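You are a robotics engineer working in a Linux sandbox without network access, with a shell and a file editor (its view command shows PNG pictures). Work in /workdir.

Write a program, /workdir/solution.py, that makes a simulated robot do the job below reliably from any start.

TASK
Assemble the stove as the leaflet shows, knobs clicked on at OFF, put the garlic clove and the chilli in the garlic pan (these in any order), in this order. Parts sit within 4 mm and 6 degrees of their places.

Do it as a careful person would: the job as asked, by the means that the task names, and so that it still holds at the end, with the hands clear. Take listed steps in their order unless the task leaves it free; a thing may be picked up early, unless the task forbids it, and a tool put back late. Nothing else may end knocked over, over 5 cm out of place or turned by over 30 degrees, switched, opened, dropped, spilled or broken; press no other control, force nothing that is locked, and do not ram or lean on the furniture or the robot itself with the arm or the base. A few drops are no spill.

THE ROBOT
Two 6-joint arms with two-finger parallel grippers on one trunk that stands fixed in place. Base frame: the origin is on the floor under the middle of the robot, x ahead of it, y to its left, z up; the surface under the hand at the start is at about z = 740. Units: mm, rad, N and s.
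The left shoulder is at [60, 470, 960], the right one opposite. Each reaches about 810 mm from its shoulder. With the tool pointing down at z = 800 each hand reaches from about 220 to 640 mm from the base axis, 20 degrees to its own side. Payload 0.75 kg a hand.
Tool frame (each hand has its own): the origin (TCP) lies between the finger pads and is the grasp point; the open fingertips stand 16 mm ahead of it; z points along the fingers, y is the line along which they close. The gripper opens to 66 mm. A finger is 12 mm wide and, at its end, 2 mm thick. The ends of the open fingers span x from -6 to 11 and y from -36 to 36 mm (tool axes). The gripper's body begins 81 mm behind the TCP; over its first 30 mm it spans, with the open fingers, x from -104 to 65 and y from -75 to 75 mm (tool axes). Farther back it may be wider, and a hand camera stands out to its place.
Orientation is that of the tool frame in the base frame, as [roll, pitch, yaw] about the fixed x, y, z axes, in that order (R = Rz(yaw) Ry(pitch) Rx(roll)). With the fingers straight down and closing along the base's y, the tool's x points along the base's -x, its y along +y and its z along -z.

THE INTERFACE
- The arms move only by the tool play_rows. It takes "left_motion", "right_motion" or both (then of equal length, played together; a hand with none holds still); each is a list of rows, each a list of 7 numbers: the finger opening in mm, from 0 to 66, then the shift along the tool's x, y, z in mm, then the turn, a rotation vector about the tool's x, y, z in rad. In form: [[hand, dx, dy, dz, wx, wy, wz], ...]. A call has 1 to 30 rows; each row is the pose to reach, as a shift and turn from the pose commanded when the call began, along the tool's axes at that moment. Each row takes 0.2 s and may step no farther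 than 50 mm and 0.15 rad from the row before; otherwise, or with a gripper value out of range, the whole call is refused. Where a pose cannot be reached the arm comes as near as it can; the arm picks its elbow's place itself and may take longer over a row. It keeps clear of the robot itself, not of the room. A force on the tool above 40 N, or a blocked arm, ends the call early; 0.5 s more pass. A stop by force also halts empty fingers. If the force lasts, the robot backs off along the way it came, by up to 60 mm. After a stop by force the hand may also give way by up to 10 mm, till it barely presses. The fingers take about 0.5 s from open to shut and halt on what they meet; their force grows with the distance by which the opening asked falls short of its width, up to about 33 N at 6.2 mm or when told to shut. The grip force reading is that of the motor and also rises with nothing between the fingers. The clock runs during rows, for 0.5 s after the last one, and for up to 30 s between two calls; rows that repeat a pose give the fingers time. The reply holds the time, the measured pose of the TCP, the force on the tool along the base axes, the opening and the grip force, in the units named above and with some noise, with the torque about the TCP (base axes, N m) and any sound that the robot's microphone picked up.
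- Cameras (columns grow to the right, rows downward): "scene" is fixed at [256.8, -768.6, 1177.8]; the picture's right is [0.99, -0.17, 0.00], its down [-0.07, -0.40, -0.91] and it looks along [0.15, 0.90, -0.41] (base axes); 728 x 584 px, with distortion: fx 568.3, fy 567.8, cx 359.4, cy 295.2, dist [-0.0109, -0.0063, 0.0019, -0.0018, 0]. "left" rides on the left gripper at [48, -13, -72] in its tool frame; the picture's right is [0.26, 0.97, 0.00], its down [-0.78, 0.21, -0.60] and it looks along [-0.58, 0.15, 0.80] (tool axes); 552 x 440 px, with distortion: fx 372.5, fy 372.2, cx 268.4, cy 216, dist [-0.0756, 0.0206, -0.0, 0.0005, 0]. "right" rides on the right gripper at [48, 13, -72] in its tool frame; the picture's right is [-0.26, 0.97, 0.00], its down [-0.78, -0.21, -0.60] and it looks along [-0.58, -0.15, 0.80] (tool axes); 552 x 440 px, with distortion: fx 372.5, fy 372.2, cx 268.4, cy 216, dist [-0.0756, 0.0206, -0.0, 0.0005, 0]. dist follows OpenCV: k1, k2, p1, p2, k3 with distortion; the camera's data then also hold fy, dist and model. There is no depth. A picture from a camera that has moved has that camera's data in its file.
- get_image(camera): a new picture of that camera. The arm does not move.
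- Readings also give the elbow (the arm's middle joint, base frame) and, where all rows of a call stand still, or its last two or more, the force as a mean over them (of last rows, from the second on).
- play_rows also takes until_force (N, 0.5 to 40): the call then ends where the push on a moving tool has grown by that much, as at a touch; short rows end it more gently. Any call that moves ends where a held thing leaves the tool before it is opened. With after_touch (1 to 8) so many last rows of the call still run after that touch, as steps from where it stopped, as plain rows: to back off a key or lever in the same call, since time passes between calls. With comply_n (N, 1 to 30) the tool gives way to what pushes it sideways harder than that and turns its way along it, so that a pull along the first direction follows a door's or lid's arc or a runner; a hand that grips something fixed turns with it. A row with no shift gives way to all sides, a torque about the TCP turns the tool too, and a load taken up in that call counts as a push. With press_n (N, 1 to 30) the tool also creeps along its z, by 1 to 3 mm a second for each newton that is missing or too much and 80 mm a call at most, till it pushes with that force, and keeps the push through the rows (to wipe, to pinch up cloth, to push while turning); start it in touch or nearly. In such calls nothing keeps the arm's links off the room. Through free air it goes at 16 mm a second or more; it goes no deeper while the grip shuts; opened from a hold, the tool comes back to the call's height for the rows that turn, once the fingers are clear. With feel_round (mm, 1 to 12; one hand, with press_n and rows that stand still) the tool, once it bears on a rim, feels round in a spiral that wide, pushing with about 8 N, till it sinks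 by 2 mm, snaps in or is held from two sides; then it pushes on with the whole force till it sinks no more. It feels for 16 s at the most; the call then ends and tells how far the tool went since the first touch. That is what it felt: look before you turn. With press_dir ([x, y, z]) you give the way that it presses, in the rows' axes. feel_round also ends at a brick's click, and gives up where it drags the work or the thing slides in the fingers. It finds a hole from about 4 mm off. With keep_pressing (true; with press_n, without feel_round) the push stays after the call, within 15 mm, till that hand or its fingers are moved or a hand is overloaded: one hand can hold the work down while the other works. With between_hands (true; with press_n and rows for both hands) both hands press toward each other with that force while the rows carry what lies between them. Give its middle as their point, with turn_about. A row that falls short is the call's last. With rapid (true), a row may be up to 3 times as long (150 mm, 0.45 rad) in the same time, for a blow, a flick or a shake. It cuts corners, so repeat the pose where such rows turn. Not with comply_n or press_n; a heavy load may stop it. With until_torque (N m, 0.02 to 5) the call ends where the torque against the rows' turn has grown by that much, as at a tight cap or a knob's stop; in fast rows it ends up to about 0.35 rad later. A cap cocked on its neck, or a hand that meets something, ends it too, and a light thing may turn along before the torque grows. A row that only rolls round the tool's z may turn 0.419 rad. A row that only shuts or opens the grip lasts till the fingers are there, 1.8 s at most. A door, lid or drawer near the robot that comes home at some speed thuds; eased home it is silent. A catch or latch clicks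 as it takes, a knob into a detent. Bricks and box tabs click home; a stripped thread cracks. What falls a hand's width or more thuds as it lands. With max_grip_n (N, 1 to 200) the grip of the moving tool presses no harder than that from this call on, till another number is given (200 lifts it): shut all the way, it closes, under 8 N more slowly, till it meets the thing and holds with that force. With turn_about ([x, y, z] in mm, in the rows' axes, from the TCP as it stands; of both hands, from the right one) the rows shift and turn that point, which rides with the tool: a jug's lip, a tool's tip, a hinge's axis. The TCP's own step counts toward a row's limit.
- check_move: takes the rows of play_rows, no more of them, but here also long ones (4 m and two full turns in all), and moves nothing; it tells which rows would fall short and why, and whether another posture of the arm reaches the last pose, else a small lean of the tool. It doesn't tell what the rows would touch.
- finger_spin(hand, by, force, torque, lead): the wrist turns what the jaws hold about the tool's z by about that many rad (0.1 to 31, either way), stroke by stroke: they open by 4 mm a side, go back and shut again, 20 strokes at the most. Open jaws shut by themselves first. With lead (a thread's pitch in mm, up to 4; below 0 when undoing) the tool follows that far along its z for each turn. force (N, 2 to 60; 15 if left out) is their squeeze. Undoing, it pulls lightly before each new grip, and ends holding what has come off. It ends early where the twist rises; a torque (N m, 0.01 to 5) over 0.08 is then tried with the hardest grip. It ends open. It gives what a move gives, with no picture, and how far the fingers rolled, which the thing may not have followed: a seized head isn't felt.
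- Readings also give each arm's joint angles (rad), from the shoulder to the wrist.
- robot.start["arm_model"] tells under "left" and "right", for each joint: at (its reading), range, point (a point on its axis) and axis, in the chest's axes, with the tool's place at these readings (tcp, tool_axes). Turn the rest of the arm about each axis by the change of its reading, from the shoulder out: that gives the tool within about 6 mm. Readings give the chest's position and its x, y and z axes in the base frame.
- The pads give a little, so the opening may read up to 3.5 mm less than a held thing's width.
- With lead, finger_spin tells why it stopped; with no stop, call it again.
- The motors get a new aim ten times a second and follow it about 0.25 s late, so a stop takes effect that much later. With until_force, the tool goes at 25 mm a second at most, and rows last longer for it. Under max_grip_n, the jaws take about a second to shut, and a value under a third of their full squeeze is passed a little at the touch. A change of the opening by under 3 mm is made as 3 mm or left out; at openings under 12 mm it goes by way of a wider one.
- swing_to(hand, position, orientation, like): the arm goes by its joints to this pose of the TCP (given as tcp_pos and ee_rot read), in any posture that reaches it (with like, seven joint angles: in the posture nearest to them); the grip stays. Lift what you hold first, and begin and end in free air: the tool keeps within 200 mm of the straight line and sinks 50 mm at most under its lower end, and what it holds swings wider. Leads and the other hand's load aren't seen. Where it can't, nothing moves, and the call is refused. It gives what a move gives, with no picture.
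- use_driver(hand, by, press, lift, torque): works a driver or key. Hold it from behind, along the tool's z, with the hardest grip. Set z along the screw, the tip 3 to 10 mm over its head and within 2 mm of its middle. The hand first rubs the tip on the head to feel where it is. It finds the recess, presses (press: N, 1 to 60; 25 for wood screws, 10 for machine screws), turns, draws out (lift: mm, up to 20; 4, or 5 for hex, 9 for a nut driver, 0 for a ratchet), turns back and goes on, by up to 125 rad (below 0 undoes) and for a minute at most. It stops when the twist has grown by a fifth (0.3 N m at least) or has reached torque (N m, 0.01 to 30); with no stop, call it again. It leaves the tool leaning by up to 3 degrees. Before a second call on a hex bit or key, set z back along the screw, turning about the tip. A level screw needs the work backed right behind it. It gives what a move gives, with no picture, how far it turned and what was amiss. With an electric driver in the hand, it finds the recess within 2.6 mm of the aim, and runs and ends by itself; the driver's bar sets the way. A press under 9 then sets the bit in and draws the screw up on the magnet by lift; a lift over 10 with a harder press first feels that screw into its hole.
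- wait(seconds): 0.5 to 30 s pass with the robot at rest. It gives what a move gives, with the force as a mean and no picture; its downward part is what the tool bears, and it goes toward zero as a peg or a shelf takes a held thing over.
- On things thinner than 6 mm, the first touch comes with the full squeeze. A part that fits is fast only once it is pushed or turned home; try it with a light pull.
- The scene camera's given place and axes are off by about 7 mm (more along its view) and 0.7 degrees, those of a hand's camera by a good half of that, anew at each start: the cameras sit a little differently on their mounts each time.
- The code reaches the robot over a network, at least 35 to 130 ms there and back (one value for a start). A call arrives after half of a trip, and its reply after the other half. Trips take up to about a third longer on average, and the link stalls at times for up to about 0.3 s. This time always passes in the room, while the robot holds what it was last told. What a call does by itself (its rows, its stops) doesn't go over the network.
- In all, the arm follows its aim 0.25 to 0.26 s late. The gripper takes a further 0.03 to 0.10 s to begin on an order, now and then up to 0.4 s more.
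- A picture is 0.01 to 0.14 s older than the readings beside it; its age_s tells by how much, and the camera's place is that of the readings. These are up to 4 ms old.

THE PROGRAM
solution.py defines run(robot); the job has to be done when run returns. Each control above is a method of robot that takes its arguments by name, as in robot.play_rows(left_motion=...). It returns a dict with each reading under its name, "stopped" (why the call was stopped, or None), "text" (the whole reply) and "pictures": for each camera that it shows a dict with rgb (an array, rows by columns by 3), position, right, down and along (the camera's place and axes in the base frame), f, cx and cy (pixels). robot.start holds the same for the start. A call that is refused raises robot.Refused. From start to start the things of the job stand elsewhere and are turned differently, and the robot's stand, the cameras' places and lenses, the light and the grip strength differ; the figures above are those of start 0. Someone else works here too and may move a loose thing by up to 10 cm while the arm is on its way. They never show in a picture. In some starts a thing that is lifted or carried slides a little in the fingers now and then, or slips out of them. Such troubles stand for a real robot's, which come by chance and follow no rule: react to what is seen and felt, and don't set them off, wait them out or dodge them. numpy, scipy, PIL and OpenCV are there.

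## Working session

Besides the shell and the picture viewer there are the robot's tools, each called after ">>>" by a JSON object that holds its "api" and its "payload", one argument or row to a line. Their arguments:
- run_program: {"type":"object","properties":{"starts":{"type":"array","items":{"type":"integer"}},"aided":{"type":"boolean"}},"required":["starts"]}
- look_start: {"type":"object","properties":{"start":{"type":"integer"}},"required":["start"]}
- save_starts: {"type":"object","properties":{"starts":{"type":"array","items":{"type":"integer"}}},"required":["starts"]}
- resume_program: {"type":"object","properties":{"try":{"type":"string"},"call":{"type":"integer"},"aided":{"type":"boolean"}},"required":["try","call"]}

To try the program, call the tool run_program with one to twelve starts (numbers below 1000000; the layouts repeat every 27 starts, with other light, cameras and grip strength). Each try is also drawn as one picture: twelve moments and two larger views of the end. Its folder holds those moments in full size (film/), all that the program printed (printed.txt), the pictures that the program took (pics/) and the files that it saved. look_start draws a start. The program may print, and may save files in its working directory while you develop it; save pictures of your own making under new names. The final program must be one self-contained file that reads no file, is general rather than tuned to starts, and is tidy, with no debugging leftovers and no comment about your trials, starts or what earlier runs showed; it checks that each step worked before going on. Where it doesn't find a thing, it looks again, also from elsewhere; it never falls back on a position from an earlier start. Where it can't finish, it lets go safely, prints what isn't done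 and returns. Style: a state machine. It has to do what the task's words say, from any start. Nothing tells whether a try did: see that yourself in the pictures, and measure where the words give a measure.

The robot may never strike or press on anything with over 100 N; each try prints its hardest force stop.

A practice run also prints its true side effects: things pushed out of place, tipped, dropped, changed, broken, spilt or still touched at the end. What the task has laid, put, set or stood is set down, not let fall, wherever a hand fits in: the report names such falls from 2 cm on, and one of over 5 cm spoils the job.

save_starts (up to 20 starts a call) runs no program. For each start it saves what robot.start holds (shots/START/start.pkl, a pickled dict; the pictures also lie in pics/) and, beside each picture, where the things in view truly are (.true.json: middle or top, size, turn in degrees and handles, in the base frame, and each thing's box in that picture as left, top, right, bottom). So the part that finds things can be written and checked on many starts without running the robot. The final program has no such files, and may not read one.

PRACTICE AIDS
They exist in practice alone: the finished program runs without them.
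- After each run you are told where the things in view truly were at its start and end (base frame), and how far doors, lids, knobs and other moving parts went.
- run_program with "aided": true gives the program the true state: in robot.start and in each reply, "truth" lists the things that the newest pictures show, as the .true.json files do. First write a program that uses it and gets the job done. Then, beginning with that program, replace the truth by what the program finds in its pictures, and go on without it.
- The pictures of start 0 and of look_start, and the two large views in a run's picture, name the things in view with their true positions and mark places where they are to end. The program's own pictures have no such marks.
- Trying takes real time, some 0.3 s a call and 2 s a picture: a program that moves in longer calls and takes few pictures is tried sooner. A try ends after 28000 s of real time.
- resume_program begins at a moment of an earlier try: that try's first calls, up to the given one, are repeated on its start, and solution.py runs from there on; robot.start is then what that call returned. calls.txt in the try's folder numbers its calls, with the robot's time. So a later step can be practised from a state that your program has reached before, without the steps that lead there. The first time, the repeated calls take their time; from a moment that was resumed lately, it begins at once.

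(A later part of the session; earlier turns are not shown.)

```bash
cd /workdir; cat src/d_arm.py src/e_parts.py
```

```text
# ---------------------------------------------------------------- one arm: its calibration, moves and camera

class Calibration:
    """Where an arm's tool and camera truly are for given joint readings, in the stove's frame."""

    SPREAD = np.r_[0.01, 0.03, 0.03, 0.06, 0.06, 0.06,            # offsets of the joints
                   1e-6, 0.001, 0.001, 0.005, 0.005, 1e-6,        # their give under load
                   30, 30, 4, 0.004, 0.004, 0.1,                  # the arm's foot
                   3.5, 2.5, 4, 0.005, 0.005, 0.005]              # the camera's mount
    GIVE = np.r_[0, 0.0003, 0, -0.005, -0.005, 0]
    JITTER = np.r_[0.3, 0.3, 0.3, 0.002, 0.002, 0.002]
    FINGER_JITTER = np.r_[0.7, 0.3, 0.3, 0.0007, 0.0007, 0.0007]

    def __init__(self, side):
        self.side, self.mirror = side, 1 if side == "right" else -1
        self.origin = np.eye(4)
        self.finger_match = None
        self.adopt(np.zeros(len(self.SPREAD)))

    def start_from(self, origin):
        self.origin = origin
        self.adopt(self.errors)

    def adopt(self, errors):
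        self.errors = errors
        self.offsets, give, foot, mount = errors.reshape(4, 6)
        self.give = self.GIVE + give
        pivot = shift(*shoulder(self.mirror))
        self.foot = self.origin @ pivot @ from_vector(foot) @ inverse(pivot)
        self.mount = MOUNTS[self.side] @ from_vector(mount)

    def tool(self, joints):
        return self.foot @ forward(self.mirror, joints + self.offsets + self.give * loads(joints))

    def joints(self, tool):
        true = backward(self.mirror, inverse(self.foot) @ tool)
        return true - self.offsets - self.give * loads(true - self.offsets)

    def solve(self, sightings):
        """Fits all errors to the fingers as seen and to (joints, match) pairs that locate the camera."""
        def weight(match, floor):
            spread = np.linalg.inv(match.information / 4 + 1e-6 * np.eye(6)) + np.diag(floor ** 2)
            return np.linalg.cholesky(np.linalg.inv(spread)).T

        weights = [weight(match, self.JITTER) for _, match in sightings]
        finger_weight = weight(self.finger_match, self.FINGER_JITTER)

        def misses(scaled):
            self.adopt(scaled * self.SPREAD)
            rows = [scaled, finger_weight @ to_vector(inverse(self.finger_match.pose) @ self.mount)]
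            for (joints, match), weights_here in zip(sightings, weights):
                miss = weights_here @ to_vector(inverse(match.pose) @ self.tool(joints) @ self.mount)
                rows.append(miss / (1 + miss @ miss / 25) ** 0.4)
            return np.concatenate(rows)

        self.adopt(least_squares(misses, self.errors / self.SPREAD, method="lm").x * self.SPREAD)


class Arm:
    """Moves the tool through true poses, allowing for the sag and the friction of the joints."""

    SAG = np.array([0, 2.3, 3.0, 0, 10, 0]) * 1e-3

    def __init__(self, robot, side):
        self.robot, self.side = robot, side
        self.calibration = Calibration(side)
        self.mirror = self.calibration.mirror
        self.drift = np.eye(4)
        self.extra_sag, self.empty_sag = np.zeros(6), np.zeros(6)
        self.friction = np.array([4, 11, 10, 3, 3, 4]) * 1e-3
        self.opening, self.heard = OPEN, ""
        self.read(robot.start)
        self.command, self.in_step = self.joints - self.sag(self.joints), False

    def read(self, reply):
        pose = shift(*reply[self.side + "_tcp_pos"])
        pose[:3, :3] = Rotation.from_euler("xyz", reply[self.side + "_ee_rot"]).as_matrix()
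        self.joints = backward(self.mirror, pose)
        self.width = reply[self.side + "_gripper_width"]
        self.heard += "".join(line for line in reply.get("text", "").splitlines() if "heard" in line)
        self.reply = reply

    @property
    def pose(self):
        return self.drift @ self.calibration.tool(self.joints)

    @property
    def shoulder(self):
        return apply(self.calibration.foot, shoulder(self.mirror))

    def joints_for(self, pose):
        return self.calibration.joints(inverse(self.drift) @ pose)

    def joints_near(self, pose, joints):
        """The posture within the limits that comes nearest to the pose on the way from these joint angles."""
        return np.clip(joints + wrap(self.joints_for(pose) - joints), JOINT_LOW - 0.03, JOINT_HIGH + 0.03)

    def reaches(self, pose):
        return within_limits(self.joints_for(pose))

    def sag(self, joints):
        return self.SAG * loads(joints) + self.extra_sag

    def play(self, commands, **options):
        """Plays joint commands as rows; tells whether all of them were played."""
        steps, last = [], self.command
        for command in commands:
            step = to_vector(inverse(forward(self.mirror, last)) @ forward(self.mirror, command))
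            count = int(max(np.linalg.norm(step[:3]) / 42, np.linalg.norm(step[3:]) / 0.13)) + 1
            steps += list(np.linspace(last, command, count + 1)[1:])
            last = command
        for first in range(0, len(steps), 30):
            chunk = steps[first:first + 30]
            origin = inverse(forward(self.mirror, self.command))
            rows = [[self.opening] + to_vector(origin @ forward(self.mirror, step)).tolist() for step in chunk]
            self.read(self.robot.play_rows(**{self.side + "_motion": rows}, **options))
            self.command = chunk[-1]
            cut_short = self.reply["stopped"] or "out of reach" in self.reply["text"]
            if cut_short or "press_n" in options:
                self.command, self.in_step = self.joints - self.sag(self.joints), False
                return not cut_short
        return True

    def synchronise(self):
        """Makes the commanded pose known again, by a swing to where the arm already is."""
        if not self.in_step:
            command = self.joints - self.sag(self.joints)
            pose = forward(self.mirror, command)
            try:
                self.read(self.robot.swing_to(hand=self.side, position=pose[:3, 3].tolist(),
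                                              orientation=Rotation.from_matrix(pose[:3, :3]).as_euler("xyz").tolist()))
            except self.robot.Refused:
                return
            self.command, self.in_step = command, not self.reply["stopped"]

    def follow(self, poses, free=True, **options):
        """One row for each pose; in free air the sag and friction that show at the end are learnt."""
        resting, ways, commands = self.joints, np.zeros(6), []
        for pose in poses:
            joints = self.joints_near(pose, resting)
            moving = np.abs(joints - resting) > 0.0015
            ways, resting = np.where(moving, np.sign(joints - resting), ways), np.where(moving, joints, resting)
            commands.append(resting - self.sag(resting) + ways * self.friction)
        done = self.play(commands + commands[-1:], **options)
        if done and free:
            miss = self.pose[:3, 3] - poses[-1][:3, 3]
            force = apply(self.calibration.foot, self.reply[self.side + "_contact_force"]) - self.calibration.foot[:3, 3]
            if np.linalg.norm(miss) > 6 and force @ unit(miss) > 9:
                return False
            surprise = np.clip(self.joints - resting, -0.02, 0.02) * np.abs(ways) * self.in_step
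            self.extra_sag += 0.4 * surprise
            self.friction = np.clip(self.friction - 0.12 * surprise * ways, 0.001, 0.02)
        return done

    def line(self, start, end, step=30.0):
        change = to_vector(inverse(start) @ end)
        count = int(max(np.linalg.norm(change[:3]) / step, np.linalg.norm(change[3:]) / (step * 0.004))) + 1
        return [blend(start, end, (k + 1) / count) for k in range(count)]

    def move(self, pose, step=30.0, free=True, **options):
        return self.follow(self.line(self.pose, pose, step), free, **options)

    def settle(self, pose, tolerance=0.8, point=(0, 0, TIPS_Z), tries=5):
        """Moves till this point of the tool lies within the tolerance of where the pose has it."""
        for _ in range(tries):
            if np.linalg.norm(apply(self.pose, point) - apply(pose, point)) < tolerance:
                break
            if not self.move(pose, 15.0):
                return False
        return True

    def grip(self, opening, force=200.0):
        """Opens or shuts the fingers with the arm at rest."""
        if self.opening > 0:
            self.empty_sag = self.extra_sag.copy()
        self.opening, self.extra_sag = float(opening), self.empty_sag.copy()
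        return self.play([self.joints - self.sag(self.joints)] * 4, max_grip_n=force)

    def picture(self):
        """A new picture, with the joint readings that belong to it."""
        picture = self.robot.get_image(camera=self.side)["pictures"][self.side]
        tool = given_pose(picture) @ inverse(self.given_mount)
        self.joints = backward(self.mirror, tool)
        return picture

    @property
    def given_mount(self):
        start = self.robot.start
        tool = shift(*start[self.side + "_tcp_pos"])
        tool[:3, :3] = Rotation.from_euler("xyz", start[self.side + "_ee_rot"]).as_matrix()
        return inverse(tool) @ given_pose(start["pictures"][self.side])

    def view(self, picture, joints):
        tool = self.drift @ self.calibration.tool(joints)
        return View(picture, tool @ self.calibration.mount).without(
            apply(tool, hull) for hull in finger_pair(FINGER_HULL, self.width))


def given_pose(picture):
    pose = shift(*picture["position"])
    axes = np.array([picture["right"], picture["down"], picture["along"]]).T
    pose[:3, :3] = Rotation.from_matrix(axes).as_matrix()
    return pose


# ---------------------------------------------------------------- the kinds of parts

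class Solid:
    """An upright block with rounded corners, or a ring if it is hollow, in its owner's frame."""

    def __init__(self, top, radius=0.0, half=(0, 0), at=(0, 0), hollow=-np.inf):
        self.top, self.radius, self.half, self.at, self.hollow = top, radius, np.array(half), np.array(at), hollow

    def distance(self, points):
        plan = points[:, :2] - self.at
        beyond = np.abs(plan) - self.half
        aside = np.linalg.norm(np.maximum(beyond, 0), axis=1) + np.minimum(beyond.max(1), 0) - self.radius
        return np.maximum(np.maximum(aside, self.hollow - np.linalg.norm(plan, axis=1)), points[:, 2] - self.top)

    def corners(self):
        ways = apply(turn(z=np.pi / 16), circle(1, 0))
        plan = ways * self.radius + np.sign(ways) * np.r_[self.half, 0] + np.r_[self.at, 0]
        if self.half.any():
            plan = path(plan, step=25, closed=True).points
        return np.r_[plan, plan + [0, 0, self.top]]


def pinch(point, past, tilt=0.0, slope=0.0):
    """Tool pose that pinches across y at a point, with the fingertips that far past it.

    The fingers lean by tilt about the line of closing, and that line rises toward -y by slope.
    """
    return shift(*point) @ turn(x=-slope) @ turn(y=tilt) @ DOWN @ shift(-PADS_X, 0, past - TIPS_Z)


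def pinches(point, lowest, headings, tilts):
    """Level pinches round a point whose fingertips reach down to the height lowest."""
    return [shift(*point) @ turn(z=way) @ pinch((0, 0, 0), (point[2] - lowest - 5 * abs(np.sin(tilt))) / np.cos(tilt), tilt)
            for way in headings for tilt in tilts]


def rim_pinches(radius, height, past, slope, bearings, tilts):
    """Pinches on a sloping wall, with the hand either way round."""
    return [turn(z=bearing - np.pi / 2) @ pinch((0, radius, height), past, tilt, slope)
            @ shift(PADS_X) @ turn(z=flip) @ shift(-PADS_X)
            for bearing in bearings for tilt in tilts for flip in (0, np.pi)]


def slope_of(held):
    """By how much a held thing is turned about the tool's x out of its upright pose."""
    return np.arctan2(held[1, 2], -held[2, 2])


def sloped(held, slope):
    """The held pose after the thing has rocked on the pads to this slope."""
    rocking = np.copysign(slope, slope_of(held)) - slope_of(held)
    return shift(z=5) @ turn(x=rocking) @ shift(z=-5) @ held


ROUND = np.arange(24) * np.pi / 12
BOTH_WAYS = (0, np.pi)
TILTS = (0, -0.15, 0.15, -0.3, 0.3, -0.45, -0.58, -0.7, -0.82)


class Kind:
    """What a sort of part looks like, the room that it takes and how it is held.

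    A mark is the part of its edges that tells the heading of an otherwise round thing; slack is by how many
    mm its outline may differ from the model, and hue bounds the ratios of red to green and to blue on it.
    """

    def __init__(self, name, edges, solids, grasps, width, gape, period=0.0, mark=None, slack=0.4, hue=None,
                 contrast=0.03, force=200.0, levels=(TRAY_Z, TOP_Z), hang=None):
        self.name, self.body, self.mark, self.solids, self.grasps = name, edges, mark, solids, grasps
        self.width, self.gape, self.period, self.slack, self.hue, self.force = width, gape, period, slack, hue, force
        self.contrast, self.levels, self.hang, self.edges = contrast, levels, hang, edges + mark if mark else edges
        self.corners = np.concatenate([solid.corners() for solid in solids])
        self.radius = np.linalg.norm(self.corners[:, :2], axis=1).max()
        self.height = self.corners[:, 2].max()

    def reaches(self, view, pose, miss):
        """How many pixels to seek for the edges, round by round, if the pose may be that many mm off."""
        scale = view.lens[0, 0] / np.linalg.norm(view.pose[:3, 3] - pose[:3, 3])
        last = max(2.0, self.slack * scale / 0.6)
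        return np.geomspace(max(miss * scale, 2 * last), last, 4)

    def refine(self, view, pose, spread):
        spread = np.array(spread) * [1, 1, 1, 1, 1, 1 if self.period else 1e-3]
        return fit([view], self.edges, pose, spread, self.reaches(view, pose, 1.5 * spread[0]))

    def merit(self, view, match, share=0.77):
        """From 0 to 1: how sure it is that the match shows such a thing, of which that share should be in view."""
        seen, found = match.shares(slice(len(self.body.points)), self.contrast)
        if self.hue and seen > 0:
            red, green, blue = view.colours(apply(match.pose, self.body.points)).T + 8
            ratios = np.median([red / green, red / blue], axis=1) if len(red) else np.zeros(2)
            if np.any(ratios < self.hue[0]) or np.any(ratios > self.hue[1]):
                return 0.0
        return found * min(1.0, 0.5 + 0.5 * seen / share) * (seen > 0.3 * share)

    def marked(self, match):
        """From 0 to 1: how sure the heading of the match is."""
        seen, found = match.shares(slice(len(self.body.points), None), 0.08)
        return found * min(1.0, 2 * seen) if self.mark else 1.0

    def candidates(self, view, centre, radius):
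        """Things of this kind that seem to stand about centre, the best first."""
        size = np.linalg.norm(self.body.points[:, :2], axis=1).max()
        cell = float(np.clip(size / 18, 1.3, 3.0))
        yaws = np.arange(0, self.period, min(0.2, 2.2 * cell / self.radius)) if self.period else [0.0]
        sparse = self.edges[::max(1, len(self.edges.points) // 90) | 1]
        things = []
        for pose in view.search(sparse, centre, radius, yaws, cell, 4, 0.5):
            match = self.refine(view, pose, (4, 4, 1.5, 0.01, 0.01, 0.15))
            if self.mark and self.merit(view, match) > 0.4:
                foot = match.pose[:3, 3]
                turned = [self.refine(view, upright(*foot, heading(guess)), (2, 2, 1, 0.01, 0.01, 0.15))
                          for guess in view.search(self.mark, foot, cell, yaws, cell, 3, 0.4)]
                match = max(turned + [match], key=lambda each: self.marked(each) + self.merit(view, each))
            things.append(Thing(self, match.pose, self.merit(view, match), self.marked(match) > 0.55))
        return sorted(things, key=Thing.rank, reverse=True)

    def near(self, view, frame, pose, spread, tries=120):
        """The thing that the view shows about this pose, which may be off by the spread along the frame's axes."""
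        edges, reaches = self.edges.at(inverse(frame) @ pose), self.reaches(view, pose, 3.5)
        starts = np.random.default_rng(0).normal(size=(tries, 6)) * np.linspace(0, 3, tries)[:, None] ** 0.5
        expected = fit([view], self.edges, pose, [1e-3] * 6, reaches[-1:])
        share = np.clip(0.8 * expected.shares(slice(len(self.body.points)), FAINT)[0], 0.1, 0.4)
        unmarked = expected.shares(slice(len(self.body.points), None), FAINT)[0] < 0.3
        best, most = None, -np.inf
        for count, start in enumerate(starts):
            match = fit([view], edges, frame, spread, reaches, start * spread)
            strain = np.linalg.norm(to_vector(inverse(frame) @ match.pose) / spread)
            match.pose = match.pose @ inverse(frame) @ pose
            thing = Thing(self, match.pose, self.merit(view, match, share), unmarked or self.marked(match) > 0.5)
            if thing.rank() - 0.02 * strain > most:
                best, most = thing, thing.rank() - 0.02 * strain
            if best.headed and best.merit > 0.92 - 0.002 * count:
                break
        return best


class Thing:
    """A part that has been seen: how sure that is, whether its heading is known and which step it serves."""

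    def __init__(self, kind, pose, merit=1.0, headed=True):
        self.kind, self.pose, self.merit, self.headed = kind, pose, merit, headed
        self.step = None

    def rank(self):
        return self.merit + 0.2 * self.headed

    def distance(self, points):
        local = apply(inverse(self.pose), points)
        return np.min([solid.distance(local) for solid in self.kind.solids], axis=0)

    def hulls(self):
        return [apply(self.pose, solid.corners()) for solid in self.kind.solids]

    def clashes(self, other):
        """Whether the two claim the same place."""
        here, there = self.pose[:3, 3], other.pose[:3, 3]
        middles = np.array([here + [0, 0, 9], there + [0, 0, 9]])
        return abs(here[2] - there[2]) < 10 and min(np.linalg.norm(here - there) - 18, other.distance(middles)[0],
                                                    self.distance(middles)[1]) < 0


def head(name, crown, spigot, bore):
    edges = (ring(bore, 43.5, DARK, count=20) + ring(spigot - 1.4, 43.5, count=36) + ring(crown, 36.6)
             + ring(spigot, 37, outward=1, up=0, count=36) + ring(crown, 25.5, outward=1, up=-0.2))
    return Kind(name, edges, [Solid(43.5, crown)], pinches((0, 0, 31), 23, ROUND, TILTS), 2 * crown, OPEN,
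                force=8.0)


def cap(name, radius, shoulder_z, foot_z, *top):
    edges = joined([ring(radius, shoulder_z, WARM, -1, 0.35, 60), ring(radius - 0.1, foot_z, WARM, 1, -0.05, 60), *top])
    return Kind(name, edges, [Solid(11, radius)], pinches((0, 0, 4), 1, ROUND, TILTS), 2 * radius, OPEN,
                slack=0.6, hue=((1.0, 1.4), (2.0, 30)), contrast=0.08, force=6.0)


def food(name, outline, half_length, hue, contrast):
    return Kind(name, rounded(outline, 9, WARM), [Solid(18, 10, (half_length - 10, 0))],
                pinches((-4, 0, 9), 2.5, BOTH_WAYS, TILTS), 19, 36, 2 * np.pi, slack=2.0, hue=hue, contrast=contrast,
                force=5.0, levels=(TRAY_Z, TOP_Z, GRATE_Z + 3))


def support_edges():
    arms = []
    for k in range(8):
        inner, outer = (51, 126) if k % 2 else (34.4, 90)
        lines = [path([(inner, 1.8), (inner, -1.8)], 33.6, DARK, face=(1, 0, 0.3))]
        for side in (1, -1):
            lines += [path([(inner + 1, 1.8 * side), (outer - 8, 1.8 * side)], 33.6, side, 5.5, (0, -side, 0.3)),
                      path([(inner + 1, 1.8 * side), (outer - 14, 1.8 * side)], 24.1, side, 5.5, (0, side, 0))]
            if k % 2 == 0:
                lines.append(rod((88.3, 8 * side, 3), (88.3, 80 * side, 3), 2.7, DARK, 8))
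        arms.append(joined(lines).at(turn(z=k * np.pi / 4)))
    return joined(arms)


def handle_edges():
    core = np.array([(97, 4.1, 41), (125, 5.3, 47.2), (160, 6.5, 53), (205, 5.8, 60)])
    sides = path(core[::-1], step=6) + path(core * [1, -1, 1], step=6)
    return Edges(sides.points, sides.directions, COLD, girths=-3.1)


SPOON_SIDE = np.array([(-109.6, 2.5, 3), (-105.2, 6.6, 4), (20, 6.7, 4), (31.5, 7.7, 4), (41.3, 11.9, 3),
                       (53.7, 17.2, 3), (68, 20.9, 3), (82.4, 21.7, 3), (95, 19.4, 3), (105.1, 12.3, 3),
                       (110.3, 4, 3)])

BOWL = Kind("drip bowl", ring(75.8, 25.5, count=72) + ring(32.7, 2.5, count=48)
            + ring(50.7, 2.5, outward=-0.7, up=0.7, count=48) + ring(76, 17.5, outward=1, up=-0.1, count=48),
            [Solid(27, 76, hollow=55)], rim_pinches(71.8, 21.0, 10, 0.77, ROUND, (0, -0.3, 0.3)), 8, 18,
            hang=0.925)
LARGE_HEAD, SMALL_HEAD = head("large burner head", 28, 21.3, 8.1), head("small burner head", 22, 15.5, 6.6)
LARGE_CAP = cap("large burner cap", 28.6, 9.4, 0)
SMALL_CAP = cap("small burner cap", 22.8, 7.6, -1.2, ring(13, 9.7, count=20))
SUPPORT = Kind("pan support", support_edges(), [Solid(34, half=(91, 91))],
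               [turn(z=way) @ grasp for way in ROUND[::6] for grasp in pinches((43, 0, 29), 20, BOTH_WAYS, TILTS)],
               4, 28, np.pi / 2)
KNOB = Kind("stove knob", rounded_ring(19.2, 2.3, 4.7, DARK, 60)[np.abs(circle(1, 0, 60)[:, 1]) > 0.4],
            [Solid(8, 19), Solid(25, 2, (15, 4))], pinches((0, 0, 17), 9, BOTH_WAYS, TILTS), 11, 30, 2 * np.pi,
            path(rectangle(7, 1.55), 25, LIGHT, 2.0, closed=True).at(shift(9)), slack=0.7, contrast=0.06,
            force=10.0)
SPOON = Kind("stirring spoon", rounded(np.r_[SPOON_SIDE * [1, -1, 1], SPOON_SIDE[::-1]], 6, WARM, 5),
             [Solid(11, 7.5, (102, 0)), Solid(11, 22, (8, 0), (80, 0))],
             [grasp for x in (8, -25, -55, -80) for grasp in pinches((x, 0, 5), 1, BOTH_WAYS, TILTS)], 14, 28, 2 * np.pi,
             slack=0.9, hue=((1.1, 1.5), (2.2, 8)), contrast=0.1, force=18.0, levels=(TRAY_Z + 8, GRATE_Z))
PAN = Kind("garlic pan", ring(85.9, 35.3, count=72) + ring(80.8, 35, count=60),
           [Solid(38, 87, hollow=66), Solid(61, 10, (62, 0), (145, 0))],
           [grasp for slope in (0.5, 0.35) for grasp in rim_pinches(
               78.5, 25, 12, slope, np.radians(np.arange(20, 341, 8)), np.linspace(-0.625, 0.625, 11))], 5, 26, 2 * np.pi,
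           handle_edges(), slack=0.8, levels=(TABLE_Z, GRATE_Z), hang=0.6)
GARLIC = food("garlic clove", [(-18, 4, 3), (-14.4, -4.3, 5), (-8.2, -8.9, 8), (-1, -10.5, 8), (7.2, -7.4, 6), (13.3, -1.2, 3),
                               (17.8, 6.3, 1), (8.1, 7.8, 4), (-2, 9.4, 7), (-12, 10, 6)], 18, ((0.9, 1.0), (1.45, 2.6)), 0.04)
CHILLI = food("chilli", [(-28.1, 2.8, 5), (-25.1, -3.1, 7), (-19.1, -7.2, 8), (-7.9, -9, 8), (3.9, -8, 7), (17.1, -3.7, 4),
                         (29.7, 4.6, 1), (15, 5.6, 3.5), (-2, 6.6, 7), (-21.2, 9.7, 8), (-26, 8, 6)], 30, ((2.0, 2.0), (30, 30)), 0.25)
```

```bash
cd /workdir; cat src/f_scene.py src/g_setup.py src/h_plan.py
```

```text
# ---------------------------------------------------------------- what stands where, and ways round it

def box_points(xs, ys, zs):
    return np.array(list(itertools.product(xs, ys, zs)), float)


HAND_BODY = np.r_[box_points((-30, 0, 33), np.linspace(-78, 78, 9), (-76, -105)),
                  box_points((47, 68), (-28, 0, 28), (-70, -97)),
                  box_points((-112, -85, -55), (-30, 0, 30), (-95, -140)),
                  box_points((-35, 35), (-35, 35), (-140, -180, -220))]
FINGER_BODY = np.array([(-2, 1, 14), (8, 1, 14), (3, 3, 14), (-8, 2, 0), (12, 2, 0), (3, 10, 0), (-15, 3, -20),
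                        (16, 3, -20), (3, 19, -20), (-24, 4, -42), (28, 4, -42), (-20, 27, -42), (26, 27, -42)], float)


class Scene:
    """The things seen so far, in the stove's frame."""

    BODY = Solid(TOP_Z, half=(HALF_DEPTH, HALF_WIDTH))
    SPINDLE = Solid(TOP_Z + 11, 3, at=(SPINDLE_X, SIDE_Y))
    PEDESTAL = Solid(868, half=(185, 900))
    LEAFLET_X, LEAFLET_LEAN = 400.0, 0.25

    def __init__(self):
        self.things = []
        self.to_base = np.eye(4)

    def add(self, new):
        """Takes a thing in unless a surer one holds its place."""
        rivals = [thing for thing in self.things if thing.clashes(new)]
        if all(thing.step is None and thing.rank() < new.rank() for thing in rivals):
            self.things = [thing for thing in self.things if thing not in rivals] + [new]

    def floor(self, point):
        """The height of the table, the stove or the parts on it at this spot."""
        fitted = copy.copy(self)
        fitted.things = [thing for thing in self.things if thing.step and thing.step.done]
        column = np.array([(point[0], point[1], z) for z in np.arange(TABLE_Z, TABLE_Z + 160, 2.0)])
        return column[fitted.distance(column) <= 0, 2].max()

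    def distance(self, points, but=None):
        """How far each point is from the table, the stove and all known things but one."""
        folded = np.c_[points[:, 0], np.abs(points[:, 1]), points[:, 2]]
        in_well = np.linalg.norm(folded[:, :2] - [BURNER_X, SIDE_Y], axis=1) < 55
        distances = [points[:, 2] - TABLE_Z - 1, self.BODY.distance(points) + 24 * in_well,
                     self.SPINDLE.distance(folded), self.PEDESTAL.distance(apply(self.to_base, points)),
                     self.LEAFLET_X + self.LEAFLET_LEAN * (points[:, 2] - TABLE_Z) - points[:, 0]]
        low, high = points.min(0) - 40, points.max(0) + 40
        for thing in self.things:
            middle, size = thing.pose[:3, 3], thing.kind.radius + thing.kind.height
            if thing is not but and np.all(middle + size > low) and np.all(middle - size < high):
                distances.append(thing.distance(points))
        return np.min(distances, axis=0)

    def room(self, tools, points, but=None):
        """The least room round these points of the tool frame at any of these poses."""
        return self.distance(np.concatenate([apply(tool, points) for tool in tools]), but).min()


def fingers(opening):
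    return np.concatenate(finger_pair(FINGER_BODY, opening))


def hand(opening):
    return np.r_[HAND_BODY, fingers(opening)]


def aimed(arm, target, distance, swing, pitch, row=-0.2):
    """Tool pose that shows the target from that far off, at that height in the picture."""
    toward = np.asarray(target) - arm.shoulder
    tool = turn(z=np.arctan2(toward[1], toward[0]) + swing) @ turn(y=-pitch) @ DOWN
    return moved(tool, target - apply(tool @ arm.calibration.mount, distance * unit(np.array([0, row, 1]))))


def viewpoint(arm, scene, target, distance, swing=0.0, pitch=-0.35):
    """The free and reachable pose for a look at the target that comes nearest to this swing and pitch."""
    choices = itertools.product((0, -0.4, 0.4, -0.8, 0.8), np.arange(-0.6, 0.95, 0.1), (1, 1.2, 1.45, 1.75, 0.85))
    for more, tilt, scale in sorted(choices, key=lambda c: abs(c[0]) + 1.5 * abs(c[1] - pitch) + 2 * abs(c[2] - 1)):
        pose = aimed(arm, target, distance * scale, swing + more, tilt)
        if arm.reaches(pose) and pose[2, 3] > TABLE_Z + 85 and scene.room([pose], hand(OPEN)) > 30:
            return pose
    return None


def route(arm, scene, goal, load, clearance):
    """Poses that lead to the goal: up as far as need be, across by the joints, and down."""
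    start, points, pace = arm.pose, hand(max(arm.width, arm.opening)), 0.6 if load else 1.0
    if load:
        points = np.r_[points, apply(inverse(start) @ load.pose, load.kind.corners)]
    best, most = None, -np.inf
    for height in min(start[2, 3], goal[2, 3]) + np.arange(0, 260, 12):
        ends = [moved(pose, (0, 0, max(0.0, height - pose[2, 3]))) for pose in (start, goal)]
        first, last = arm.joints_near(ends[0], arm.joints), arm.joints_near(ends[1], arm.joints_for(goal))
        count = int(np.max(np.abs(last - first) / [0.07, 0.08, 0.1, 0.12, 0.12, 0.13]) / pace) + 2
        across = [arm.drift @ arm.calibration.tool(joints) for joints in np.linspace(first, last, count)]
        room = scene.room(across, points, load)
        if room > most:
            best, most = across, room
        if room >= clearance:
            break
    return arm.line(start, best[0], 22 * pace)[:-1] + best + arm.line(best[-1], goal, 20 * pace)


# ---------------------------------------------------------------- finding the stove and calibrating the arms on it

def match_fingers(pictures, side):
    """The camera's pose in the tool frame, from the outline of the open fingers in several pictures."""
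    brightest = dict(pictures[0], rgb=np.max([picture["rgb"] for picture in pictures], axis=0))
    return View(brightest, MOUNTS[side]).locate(finger_edges(OPEN), (3.5, 2.5, 4, 0.004, 0.004, 0.004), (35, 25, 16, 8, 4, 2))


def locate_roughly(view, stove):
    """Locates the camera in the stove's frame, given a rough pose of the stove."""
    view = copy.copy(view)
    view.pose = inverse(stove) @ view.pose
    return view.locate(STOVE, (20, 20, 15, 0.08, 0.08, 0.08), (30, 20, 12, 6, 3, 2))


def evidence(match):
    return match.seen * (match.found - 0.5)


def find_stove(views):
    """The stove's pose that the views agree on best, or None."""
    best, least = None, 0.2
    for view in views:
        eye, along = view.pose[:3, 3], view.pose[:3, 2]
        middle = eye + along * (TOP_Z - eye[2]) / along[2]
        for stove in view.search(STOVE[::2], (middle[0], middle[1], 0), 330, np.arange(-0.4, 0.41, 0.1), 7, 6, 0.15):
            total = sum(max(0, evidence(locate_roughly(other, stove))) for other in views)
            if total > least:
                best, least = stove, total
    return best


def sight_stove(view, trusted):
    """Locates the camera by the bare stove, or gives None; unless its pose is trusted, the stove is sought."""
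    if trusted:
        match = view.locate(STOVE, (5, 5, 5, 0.02, 0.02, 0.02), (12, 6, 3, 2))
    else:
        stoves = [np.eye(4)] + view.search(STOVE[::2], (0, 0, 0), 70, (-0.08, 0, 0.08), 6, 3, 0.1)
        match = max((locate_roughly(view, stove) for stove in stoves), key=evidence)
    return match if match.seen > 0.1 and match.found > 0.7 else None


def calibrate(arm, shots):
    """Fits the arm's calibration to (picture, joints) pairs; tells how many of them show the stove."""
    arm.calibration.finger_match = match_fingers([picture for picture, _ in shots], arm.side)
    for trusted in (False, True):
        matches = [(joints, sight_stove(arm.view(picture, joints), trusted)) for picture, joints in shots]
        sightings = [(joints, match) for joints, match in matches if match]
        arm.calibration.solve(sightings)
    return len(sightings)


CALIBRATION_VIEWS = {
    "left": [((35, -130), 260, 0.7, -0.2), ((-60, -130), 230, -0.5, -0.5), ((20, -130), 230, 0.0, 0.35),
             ((0, 0), 300, -1.2, -0.1), ((35, 130), 250, 1.2, -0.3), ((35, 130), 250, -0.3, 0.4),
             ((-40, 130), 280, 0.0, -0.6), ((0, 100), 280, 2.0, -0.2), ((0, -100), 280, 2.6, 0.2),
             ((0, -100), 280, -2.6, -0.1)],
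    "right": [((-40, -170), 330, 0.0, 0.1), ((-100, -190), 230, 0.5, 0.3), ((20, -170), 300, -0.6, 0.4),
              ((-90, -200), 220, -0.3, 0.6), ((0, -160), 350, 0.9, 0.2), ((-120, -220), 260, 0.0, -0.2),
              ((35, -150), 300, 0.2, 0.75), ((-50, -160), 280, 2.6, 0.2), ((-50, -160), 280, 2.0, -0.2),
              ((-50, -160), 280, -2.6, -0.1)]}


# ---------------------------------------------------------------- the leaflet's steps, and who carries what

class Place:
    """Where a part is set down. It engages from the height entry on; it is let go at the height gap, or in touch."""

    def __init__(self, pose, entry=0.0, gap=None, clicks=False, tolerance=2.8, angle=0.075):
        self.pose, self.entry, self.gap, self.clicks = pose, entry, gap, clicks
        self.tolerance, self.angle = tolerance, angle

    def equals(self, kind):
        """All poses of such a part that count as this one."""
        period = kind.period or ROUND[1]
        return [self.pose @ turn(z=yaw) for yaw in np.arange(0, 2 * np.pi - 0.01, period)]

    def misfit(self, thing):
        """How far the thing is off, as a share of what is allowed."""
        twist = wrap(heading(thing.pose) - heading(self.pose), thing.kind.period) if thing.kind.period else 0.0
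        offset = thing.pose[:3, 3] - self.pose[:3, 3]
        return max(np.hypot(*offset[:2]) / self.tolerance, abs(offset[2]) / (self.tolerance + 1.2),
                   np.hypot(twist, lean(thing.pose)) / self.angle)


class Step:
    """One part to be brought to one of its places, if need be by way of a depot that both arms reach."""

    def __init__(self, name, kind, places, depots=()):
        self.name, self.kind, self.places, self.depots = name, kind, places, depots
        self.thing, self.tries, self.picks = None, 0, []
        self.done = self.confirmed = self.clicked = False

    def misfit(self, thing):
        return min(place.misfit(thing) for place in self.places)


def loose(x, y, z, yaws=(0.0,), gap=None):
    return [Place(upright(x, y, z, yaw), gap=gap, tolerance=14.0, angle=np.inf) for yaw in yaws]


def leaflet():
    """The steps in their order."""
    def burner(side, z, yaw=0.0):
        return upright(BURNER_X, side * SIDE_Y, z, yaw)

    sides = {LARGE: "large", SMALL: "small"}
    panel = loose(-102, -195, TOP_Z)
    steps = [Step(f"drip bowl in the {name} well", BOWL, [Place(burner(side, BOWL_Z), 26, 13.5, tolerance=2.2)],
                  loose(-122, -203, TOP_Z)) for side, name in sides.items()]
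    steps += [Step(f"{kind.name} on its jet", kind, [Place(burner(side, HEAD_Z), TOP_Z - HEAD_Z)], panel)
              for side, kind in ((LARGE, LARGE_HEAD), (SMALL, SMALL_HEAD))]
    steps += [Step(f"{kind.name} on its head", kind, [Place(burner(side, CAP_Z), 7)], panel)
              for side, kind in ((LARGE, LARGE_CAP), (SMALL, SMALL_CAP))]
    steps += [Step(f"pan support over the {name} burner", SUPPORT, [Place(burner(side, TOP_Z), 6)])
              for side, name in sides.items()]
    steps += [Step(f"knob on the {name} burner's spindle", KNOB,
                   [Place(upright(SPINDLE_X, side * SIDE_Y, TOP_Z + 1), 10, clicks=True, tolerance=4.0)],
                   loose(-102, -200, TOP_Z, ROUND)) for side, name in sides.items()]
    steps.append(Step("spoon in its rest", SPOON, [Place(upright(0, 0, TOP_Z + 1), 7)],
                      loose(-30, -178, GRATE_Z, [1.3])))
    steps.append(Step("pan on the small burner", PAN, [Place(burner(SMALL, GRATE_Z, np.radians(-125)), 30, 0.5)],
                      loose(BURNER_X, -SIDE_Y, GRATE_Z, ROUND)))
    steps += [Step(f"{kind.name} in the pan", kind,
                   [Place(burner(SMALL, GRATE_Z + 3, yaw) @ shift(0, aside), gap=1.0, tolerance=30.0, angle=np.inf)
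                    for yaw in ROUND for aside in (-22, 22)], loose(-120, -185, TOP_Z, ROUND, gap=1.0))
              for kind in (GARLIC, CHILLI)]
    return steps


BACK = 45.0
AWKWARD = 3.5


class Move:
    """An arm, its grasp in the thing's frame, and the place and pose that it brings the thing to."""

    def __init__(self, cost, arm, grasp, place, goal):
        self.cost, self.arm, self.grasp, self.place, self.goal = cost, arm, grasp, place, goal


def effort(arm, scene, thing, pose, grasp):
    """How awkward it is to hold the thing so at this pose; infinite if the arm can't."""
    tool = pose @ grasp
    tools = [tool, tool @ shift(z=-BACK / 2), tool @ shift(z=-BACK)]
    postures = np.array([arm.joints_for(each) for each in (tool, tools[-1], moved(tool, (0, 0, 60)))])
    if not all(within_limits(joints) for joints in postures) or np.ptp(postures[:, 5]) > 2:
        return np.inf
    there = Thing(thing.kind, pose)
    body = min(scene.room(tools, HAND_BODY, thing), there.distance(apply(tool, HAND_BODY)).min())
    tips = scene.room(tools, fingers(thing.kind.gape), thing)
    if body < 7 or tips < 0:
        return np.inf
    margin = np.minimum(postures - JOINT_LOW, JOINT_HIGH - postures).min()
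    droop = (thing.kind.hang or 0) - abs(slope_of(inverse(grasp)))
    return (lean(tool @ DOWN) + 0.06 / (margin + 0.06) + 0.08 * np.abs(postures[0, [3, 5]]).sum() + 8 / body
            + 5 * max(0, droop - 0.16)
            + 0.004 * np.linalg.norm(grasp[:2, 3]) * (thing.kind is SPOON))


def best_move(arm, scene, thing, start, places, tried=()):
    """The least awkward way for this arm to bring the thing from start to one of the places, or None.

    Tool poses that have been tried before count against a grasp.
    """
    def repeats(grasp):
        return sum(other is arm and np.abs(tool - start @ grasp)[:3, :3].max() < 0.25 for other, tool in tried)

    picks = sorted((effort(arm, scene, thing, start, grasp) + 0.4 * repeats(grasp), k)
                   for k, grasp in enumerate(thing.kind.grasps))
    goals = [(place, goal) for place in places for goal in place.equals(thing.kind)
             if scene.room([goal], thing.kind.corners + [0, 0, 4], thing) > 0 or len(places) == 1]
    best = None
    for rank, (cost, k) in enumerate(picks):
        if cost == np.inf or best and (cost > best.cost - 0.2 or rank * len(goals) > 250):
            break
        grasp = thing.kind.grasps[k]
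        for place, goal in goals:
            total = cost + effort(arm, scene, thing, moved(goal, (0, 0, place.gap or 0)), grasp)
            if total < (best.cost if best else np.inf):
                best = Move(total, arm, grasp, place, goal)
    return best


def plan(arms, scene, step, thing):
    """The next move for the step: straight to its place, or to a depot from which the left arm goes on."""
    moves = [best_move(arm, scene, thing, thing.pose, step.places, step.picks) for arm in arms]
    if not any(move and move.cost < AWKWARD for move in moves):
        for depot in (depot for depot in step.depots if depot.misfit(thing) > 1 or not any(moves)):
            onward = best_move(arms[0], scene, thing, depot.pose, step.places)
            for arm in arms if onward else ():
                move = best_move(arm, scene, thing, thing.pose, [depot], step.picks)
                if move:
                    move.cost = max(move.cost, onward.cost) + 0.5
                    moves.append(move)
    return min(filter(None, moves), key=lambda move: move.cost, default=None)
```

```bash
cd /workdir; cat src/i_job.py
```

```text
# ---------------------------------------------------------------- the job

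class State(enum.Enum):
    (CALIBRATE, SURVEY, PLAN, SEEK, APPROACH, GRASP, CARRY, SET_DOWN, CLICK, RELEASE, CHECK, CENTRE, RECOVER, REVIEW,
     FINISH) = range(15)


class Stopped(Exception):
    """A move in free air was cut short."""


SURVEY_SPOTS = {"right": [(-110, -370), (-110, -520), (30, -530), (30, -380), (170, -380), (170, -530)],
                "left": [(0, 380), (200, 380), (280, 0), (280, -170)]}
TRAY_KINDS = (BOWL, LARGE_HEAD, SMALL_HEAD, LARGE_CAP, SMALL_CAP, KNOB, SPOON, GARLIC, CHILLI)
SURE, LIKELY = 0.7, 0.6
HOVER = 24.0
MOST_TRIES, MOST_STOPS = 10, 20


class Job:
    """The state machine: each state is a method that returns the next state."""

    def __init__(self, robot):
        self.robot = robot
        self.arms = [Arm(robot, "left"), Arm(robot, "right")]
        self.scene = Scene()
        self.steps = leaflet()
        self.arm = self.step = self.move = self.held = self.source = None
        self.surveys = self.reviews = self.stops = self.setbacks = 0

    def run(self):
        state = State.CALIBRATE
        while state:
            try:
                state = getattr(self, state.name.lower())()
            except (Stopped, self.robot.Refused):
                state = State.RECOVER if state not in (State.CALIBRATE, State.FINISH) else None
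        undone = [step.name for step in self.steps if not step.done]
        print("Not done: " + "; ".join(undone) if undone else "All done.")

    # ---- moving and looking

    def park(self):
        arm = self.arm
        if arm:
            home = arm.calibration.foot @ upright(330, -arm.mirror * 430, 950) @ DOWN
            self.travel(arm, home)
            self.arm = None

    def travel(self, arm, goal):
        """Brings the arm to the goal, the other one being out of the way."""
        if self.arm is not arm:
            self.park()
            self.arm = arm
        arm.synchronise()
        arm.drift = np.eye(4)
        load = self.load() if self.held is not None else None
        if not arm.follow(route(arm, self.scene, goal, load, 22 + 12 * self.setbacks)):
            raise Stopped

    def load(self):
        self.step.thing.pose = self.arm.pose @ self.held
        return self.step.thing

    def look(self):
        """A view from the working arm, whose own pose is corrected by the stove where that shows."""
        arm = self.arm
        view = arm.view(arm.picture(), arm.joints)
        if self.held is not None:
            self.load()
        bare = view.without(hull for thing in self.scene.things if thing.pose[2, 3] > TRAY_Z + 25
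                            for hull in thing.hulls())
        near = np.linalg.norm(LETTERING.points - view.pose[:3, 3], axis=1) < 190
        match = bare.locate(STOVE + LETTERING[near], (0.8, 0.8, 0.6, 0.003, 0.003, 0.003), (6, 4, 2.5, 2))
        if match.visible.sum() > 25 and match.found > 0.75:
            arm.drift = match.pose @ inverse(view.pose) @ arm.drift
            view.pose = match.pose
        return view

    def look_at(self, target, distance, swing=0.0, arms=None):
        """A view of the target from whichever arm can take it, or None."""
        for arm in arms or sorted(self.arms, key=lambda arm: np.linalg.norm(arm.shoulder - target)):
            pose = viewpoint(arm, self.scene, np.array(target, float), distance, swing)
            if pose is not None:
                arm.opening = OPEN
                self.travel(arm, pose)
                return self.look()
        return None

    def note_things(self, view, kinds, centre, radius):
        """Adds to the scene what the view shows of these kinds, standing on the table or on the stove."""
        for kind in kinds:
            for level in kind.levels:
                for thing in kind.candidates(view, (centre[0], centre[1], level), radius):
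                    if thing.merit > LIKELY and abs(self.scene.floor(thing.pose[:3, 3]) - level) < 15:
                        self.scene.add(thing)

    def missing(self):
        """The kinds of which fewer things are known than the job needs."""
        kinds = [step.kind for step in self.steps]
        known = [thing.kind for thing in self.scene.things if thing.headed]
        return [kind for kind in dict.fromkeys(kinds) if known.count(kind) < kinds.count(kind)]

    def track(self, view, thing, tilt=0.01):
        """The thing as this view shows it near its known pose, or None."""
        kind = thing.kind
        spread = (2.5, 2.5, 1.5, tilt, tilt, min(0.1, 3 / kind.radius) if kind.period else 1e-4)
        sights = [kind.near(view, thing.pose, thing.pose, spread, 40)]
        if sights[0].merit < 0.85 or not sights[0].headed:
            sights += kind.candidates(view, thing.pose[:3, 3], 25)
        best = max(sights, key=Thing.rank)
        return best if best.merit > LIKELY and best.headed else None

    def inspect(self, step):
        """Measures where the step's thing lies, from two sides unless it is plainly right; tells whether it showed."""
        thing, sights = step.thing, []
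        for swing in (0.0, 0.9, -0.9, 1.8):
            view = self.look_at(thing.pose[:3, 3], 190 + thing.kind.radius / 2, swing, self.arms)
            sight = view and self.track(view, thing, 0.01 if thing.kind.period else 0.04)
            if sight:
                sights.append(sight.pose)
                agreed = np.linalg.norm(sights[0][:3, 3] - sights[-1][:3, 3]) < 5
                thing.pose = blend(sights[0], sights[-1], 0.5) if agreed and thing.kind.period else sight.pose
                thing.pose[:3, 3] = np.mean(sights, axis=0)[:3, 3] if agreed else sight.pose[:3, 3]
                if len(sights) == 2 or step.misfit(thing) < 0.7:
                    break
        return bool(sights)

    # ---- handling

    def sight_load(self):
        """Measures how the thing lies in the fingers, if it shows there."""
        view, kind, tool = self.look(), self.step.kind, self.arm.pose
        spread = (2, 1.5, 2.5, 0.05, 0.06, 0.04) if kind.hang else (2.5, 1, 2, 0.012, 0.05, 0.015)
        sight = kind.near(view, tool, tool @ self.held, spread)
        if sight.merit > SURE:
            self.held = inverse(tool) @ sight.pose

    def holding(self):
        return self.arm.opening == 0 and self.arm.width > max(0.8, self.step.kind.width - 8)

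    def resting(self):
        """The held thing's pose in the tool frame once its place bears it; one that hangs is levelled by that."""
        if self.step.kind.hang:
            return sloped(self.held, slope_of(inverse(self.move.grasp)))
        return self.held

    def over_goal(self, height):
        return moved(self.move.goal, (0, 0, height)) @ inverse(self.resting())

    def height(self):
        return (self.arm.pose @ self.resting())[2, 3] - self.move.goal[2, 3]

    def bring(self, height, tolerance=None):
        """Moves the held thing to this height over its goal; gives the height at which it then is."""
        arm, tool = self.arm, self.over_goal(height)
        if not (arm.settle(tool, tolerance, self.held[:3, 3]) if tolerance else arm.move(tool, 5.0, free=False)):
            raise Stopped
        return self.height()

    def push(self, force, **options):
        """Presses straight down with the force; gives the height over the goal that the thing comes to."""
        arm = self.arm
        down = arm.pose[:3, :3].T @ [0, 0, -1]
        arm.play([arm.command] * 10, press_n=force, press_dir=down.tolist(), max_grip_n=200, **options)
        return self.height()

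    def let_go(self, opening):
        """Opens the fingers and draws them clear."""
        arm = self.arm
        arm.grip(opening)
        self.held = None
        if not arm.move(arm.pose @ shift(z=-BACK), 9.0):
            raise Stopped

    def try_again(self):
        """Carries the held thing to its goal anew or, if that keeps failing, back to where it was taken."""
        self.setbacks += 1
        if self.setbacks == 3:
            self.move.place, self.move.goal = Place(self.source, tolerance=np.inf), self.source
        return State.CARRY if self.setbacks < 6 else State.FINISH

    # ---- the states

    def calibrate(self):
        """Finds the stove and fits both arms' errors to pictures of it."""
        left, right = self.arms
        shots = {arm: [(self.robot.start["pictures"][arm.side], arm.joints)] for arm in self.arms}
        for arm in self.arms:
            arm.synchronise()
        right.move(shift(330, -330, 1000) @ DOWN)
        for count, (x, y) in enumerate(itertools.product((400, 300, 520), (150, 330))):
            left.move(aimed(left, np.array([x, y, TOP_Z]), 320, 0.4, -0.2))
            shots[left].append((left.picture(), left.joints))
            stove = find_stove([left.view(*shot) for shot in shots[left]]) if count else None
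            if stove is not None:
                break
        else:
            return State.FINISH
        origin, self.scene.to_base = inverse(stove), stove
        for arm in self.arms:
            arm.calibration.start_from(origin)
            for (x, y), distance, swing, pitch in CALIBRATION_VIEWS[arm.side]:
                pose = viewpoint(arm, self.scene, np.array([x, y, TOP_Z]), distance, swing, pitch)
                if pose is not None:
                    self.travel(arm, pose)
                    shots[arm].append((arm.picture(), arm.joints))
            if calibrate(arm, shots[arm]) < 4:
                return State.FINISH
            origin = arm.calibration.foot
        return State.SURVEY

    def survey(self):
        """Looks over the table round the stove for the things that are missing, each time from other places."""
        swing, scale = (0.0, 0.5, -0.5, 0.9)[self.surveys % 4], 1 + 0.12 * (self.surveys % 3)
        self.surveys += 1
        wanted = self.missing()
        for arm in self.arms[::-1]:
            kinds = [kind for kind in wanted if (kind in TRAY_KINDS) == (arm.side == "right") or self.surveys > 2]
            for x, y in SURVEY_SPOTS[arm.side] if kinds else ():
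                view = self.look_at((x * scale, y * scale, TRAY_Z), 280 * scale, swing, [arm])
                if view:
                    self.note_things(view, kinds, (x * scale, y * scale), 190)
        return State.SURVEY if self.missing() and self.surveys < 3 else State.PLAN

    def plan(self):
        """Chooses the thing, the arm and the grasp for the first step that isn't done."""
        step = self.step = next((step for step in self.steps if not step.done), None)
        if step is None:
            return State.REVIEW
        step.tries += 1
        if step.tries > MOST_TRIES:
            return State.FINISH
        wanted = sum(other.kind is step.kind and not other.done for other in self.steps)
        free = [thing for thing in self.scene.things if thing.kind is step.kind and thing.step is None]
        choice = [step.thing] if step.thing else sorted(free, key=Thing.rank)[-wanted:]
        if not choice:
            return State.SURVEY
        moves = {thing: plan(self.arms, self.scene, step, thing) for thing in choice if thing.headed}
        step.thing = min(choice, key=lambda thing: moves[thing].cost if moves.get(thing) else np.inf)
        step.thing.step, self.move = step, moves.get(step.thing)
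        return State.APPROACH if self.move else State.SEEK

    def seek(self):
        """Looks for the step's thing round its last place, from several sides."""
        step, lost = self.step, self.step.thing
        if lost in self.scene.things:
            self.scene.things.remove(lost)
        centre, known = lost.pose[:3, 3], list(self.scene.things)
        for swing in np.roll([0, 0.7, -0.7, 1.3], step.tries):
            view = self.look_at((centre[0], centre[1], self.scene.floor(centre)), 270 + step.kind.radius / 2, swing)
            if view:
                self.note_things(view, [step.kind], centre, 150)
            fresh = [thing for thing in self.scene.things if thing not in known and thing.headed and thing.merit > SURE]
            if fresh:
                break
        step.thing = min(fresh, key=lambda thing: np.linalg.norm(thing.pose[:3, 3] - centre), default=None)
        step.confirmed = bool(fresh) and np.linalg.norm(step.thing.pose[:3, 3] - centre) < 4
        step.done = bool(fresh) and step.misfit(step.thing) < 0.7 and step.places[0].clicks == step.clicked
        if fresh:
            step.thing.step = step
        return State.PLAN

    def approach(self):
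        """Brings the open fingers before the thing and looks whether it is still there."""
        step, arm, thing = self.step, self.move.arm, self.step.thing
        step.picks.append((arm, thing.pose @ self.move.grasp))
        arm.opening = thing.kind.gape
        self.travel(arm, thing.pose @ self.move.grasp @ shift(z=-BACK))
        sight = self.track(self.look(), thing) or step.confirmed and thing
        step.confirmed = False
        if not sight:
            return State.SEEK
        change = apply(sight.pose, thing.kind.corners) - apply(thing.pose, thing.kind.corners)
        thing.pose = sight.pose
        return State.GRASP if np.linalg.norm(change, axis=1).max() < 14 else State.PLAN

    def grasp(self):
        arm, thing, place = self.arm, self.step.thing, self.move.place
        tool = thing.pose @ self.move.grasp
        if not (arm.settle(tool @ shift(z=-24), 1.5) and arm.move(tool, 6.0, free=False)):
            raise Stopped
        if np.linalg.norm(arm.pose[:3, 3] - tool[:3, 3]) > 1.2:
            arm.move(tool, 6.0, free=False)
        before = arm.pose
        arm.grip(0, thing.kind.force)
        if not self.holding() or arm.width > thing.kind.width + 6:
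            self.let_go(thing.kind.gape)
            return State.PLAN
        self.held = inverse(before if thing.kind.hang else arm.pose) @ thing.pose
        self.held[1, 3] = inverse(self.move.grasp)[1, 3]
        self.source, self.setbacks, arm.heard = thing.pose, 0, ""
        on_spindle = place.clicks and np.linalg.norm(thing.pose[:3, 3] - place.pose[:3, 3]) < 6
        return State.CLICK if on_spindle else State.CARRY

    def carry(self):
        arm = self.arm
        if not arm.move(moved(arm.pose, (0, 0, 20)), 5.0):
            raise Stopped
        if self.step.kind.hang and not self.setbacks:
            self.held = sloped(self.held, self.step.kind.hang)
        self.travel(arm, self.over_goal(self.move.place.entry + HOVER))
        self.sight_load()
        return State.SET_DOWN if self.holding() else State.RECOVER

    def set_down(self):
        """Lines the thing up over its place and lowers it till it is borne."""
        place = self.move.place
        self.bring(place.entry + 7, 1.5)
        if place.tolerance < 5:
            self.sight_load()
        self.bring(place.entry + 4, 0.7 if place.tolerance < 5 else 1.5)
        if place.gap is not None:
            self.bring(place.gap + 3)
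            self.bring(place.gap)
            return State.RELEASE
        for aim in np.r_[np.arange(place.entry - 2, 3, -6), 0, -3, -6, -9]:
            height = self.bring(aim)
            if height - aim > 2.2:
                break
        if place.entry and height > 3.5 and self.push(10, feel_round=4) > 3.5:
            return self.try_again()
        return State.CLICK if place.clicks else State.RELEASE

    def click(self):
        """Turns the knob to OFF if need be, and presses it till it is heard to snap on."""
        if abs(wrap(heading(self.load().pose) - heading(self.move.goal))) > 0.05:
            self.bring(self.height())
        for force in (25, 30, 30):
            self.push(force)
            self.step.clicked |= "snap" in self.arm.heard
            if self.step.clicked:
                break
        return State.RELEASE

    def release(self):
        pose = self.arm.pose @ self.resting()
        self.step.thing.pose = upright(pose[0, 3], pose[1, 3], self.move.goal[2, 3], heading(pose))
        self.let_go(self.step.kind.gape)
        self.setbacks = 0
        return State.CHECK if self.move.place in self.step.places else State.PLAN

    def check(self):
        """Looks whether the thing sits in its place."""
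        step = self.step
        if not self.inspect(step):
            return State.SEEK
        step.done = step.misfit(step.thing) < 1 and step.places[0].clicks == step.clicked
        in_well = step.kind is BOWL and np.linalg.norm((step.thing.pose - step.places[0].pose)[:2, 3]) < 17
        return State.CENTRE if in_well and not step.done else State.PLAN

    def centre(self):
        """Centres a drip bowl in its well by spreading the fingers in its hole."""
        step, arm, goal = self.step, self.arms[0], self.step.places[0].pose
        step.tries += 1
        if step.tries > MOST_TRIES:
            return State.FINISH
        x, y = (step.thing.pose - goal)[:2, 3]
        spreads = [(effort(arm, self.scene, step.thing, goal, grasp) + 3 * abs(aside), goal @ grasp)
                   for aside in (0, -0.3, 0.3, -0.6, 0.6, -1.0, 1.0)
                   for grasp in pinches((0, 0, 1), -2, np.add(BOTH_WAYS, np.arctan2(x, -y) + aside), TILTS)]
        cost, tool = min(spreads, key=lambda spread: spread[0])
        if cost == np.inf:
            return State.FINISH
        arm.opening = narrow = float(np.clip(50 - 2 * np.hypot(x, y), 20, 36))
        self.travel(arm, tool @ shift(z=-BACK))
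        if not (arm.settle(tool @ shift(z=-14), 0.8) and arm.move(tool, 4.0, free=False)):
            raise Stopped
        if np.linalg.norm(arm.pose[:3, 3] - tool[:3, 3]) > 1.2:
            arm.move(tool, 4.0, free=False)
        arm.grip(60)
        self.let_go(narrow)
        step.thing.pose = goal.copy()
        return State.CHECK

    def recover(self):
        """After a stop: a thing still held is carried anew, a lost one is sought."""
        self.stops += 1
        if self.stops > MOST_STOPS:
            return State.FINISH
        if self.held is not None and self.holding():
            return self.try_again()
        lost = self.held is not None and self.load()
        self.setbacks = 0 if lost else min(self.setbacks + 1, 3)
        self.let_go(self.step.kind.gape if lost else self.arm.opening)
        return State.SEEK if lost else State.PLAN

    def review(self):
        """Looks once more at the parts that lie open; one that has been shifted since is done again."""
        self.reviews += 1
        for count, step in enumerate(self.steps if self.reviews <= 3 else ()):
            spot = step.places[0].pose[:2, 3]
            covered = any(np.linalg.norm(later.places[0].pose[:2, 3] - spot) < 5 and later.kind.radius > 20
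                          for later in self.steps[count + 1:])
            if covered and step.kind not in (GARLIC, CHILLI):
                continue
            self.step, seen = step, self.inspect(step)
            if not seen or step.misfit(step.thing) > 1.4:
                step.done = False
                return State.PLAN if seen else State.SEEK
        return State.FINISH

    def finish(self):
        """Lowers a thing still held till it touches, lets go and takes the hand away."""
        if self.held is not None:
            drop = TABLE_Z - self.load().pose[2, 3]
            self.arm.move(moved(self.arm.pose, (0, 0, drop)), 5.0, free=False, until_force=8)
            self.let_go(self.step.kind.gape)
        self.park()
        return None


def run(robot):
    Job(robot).run()
```

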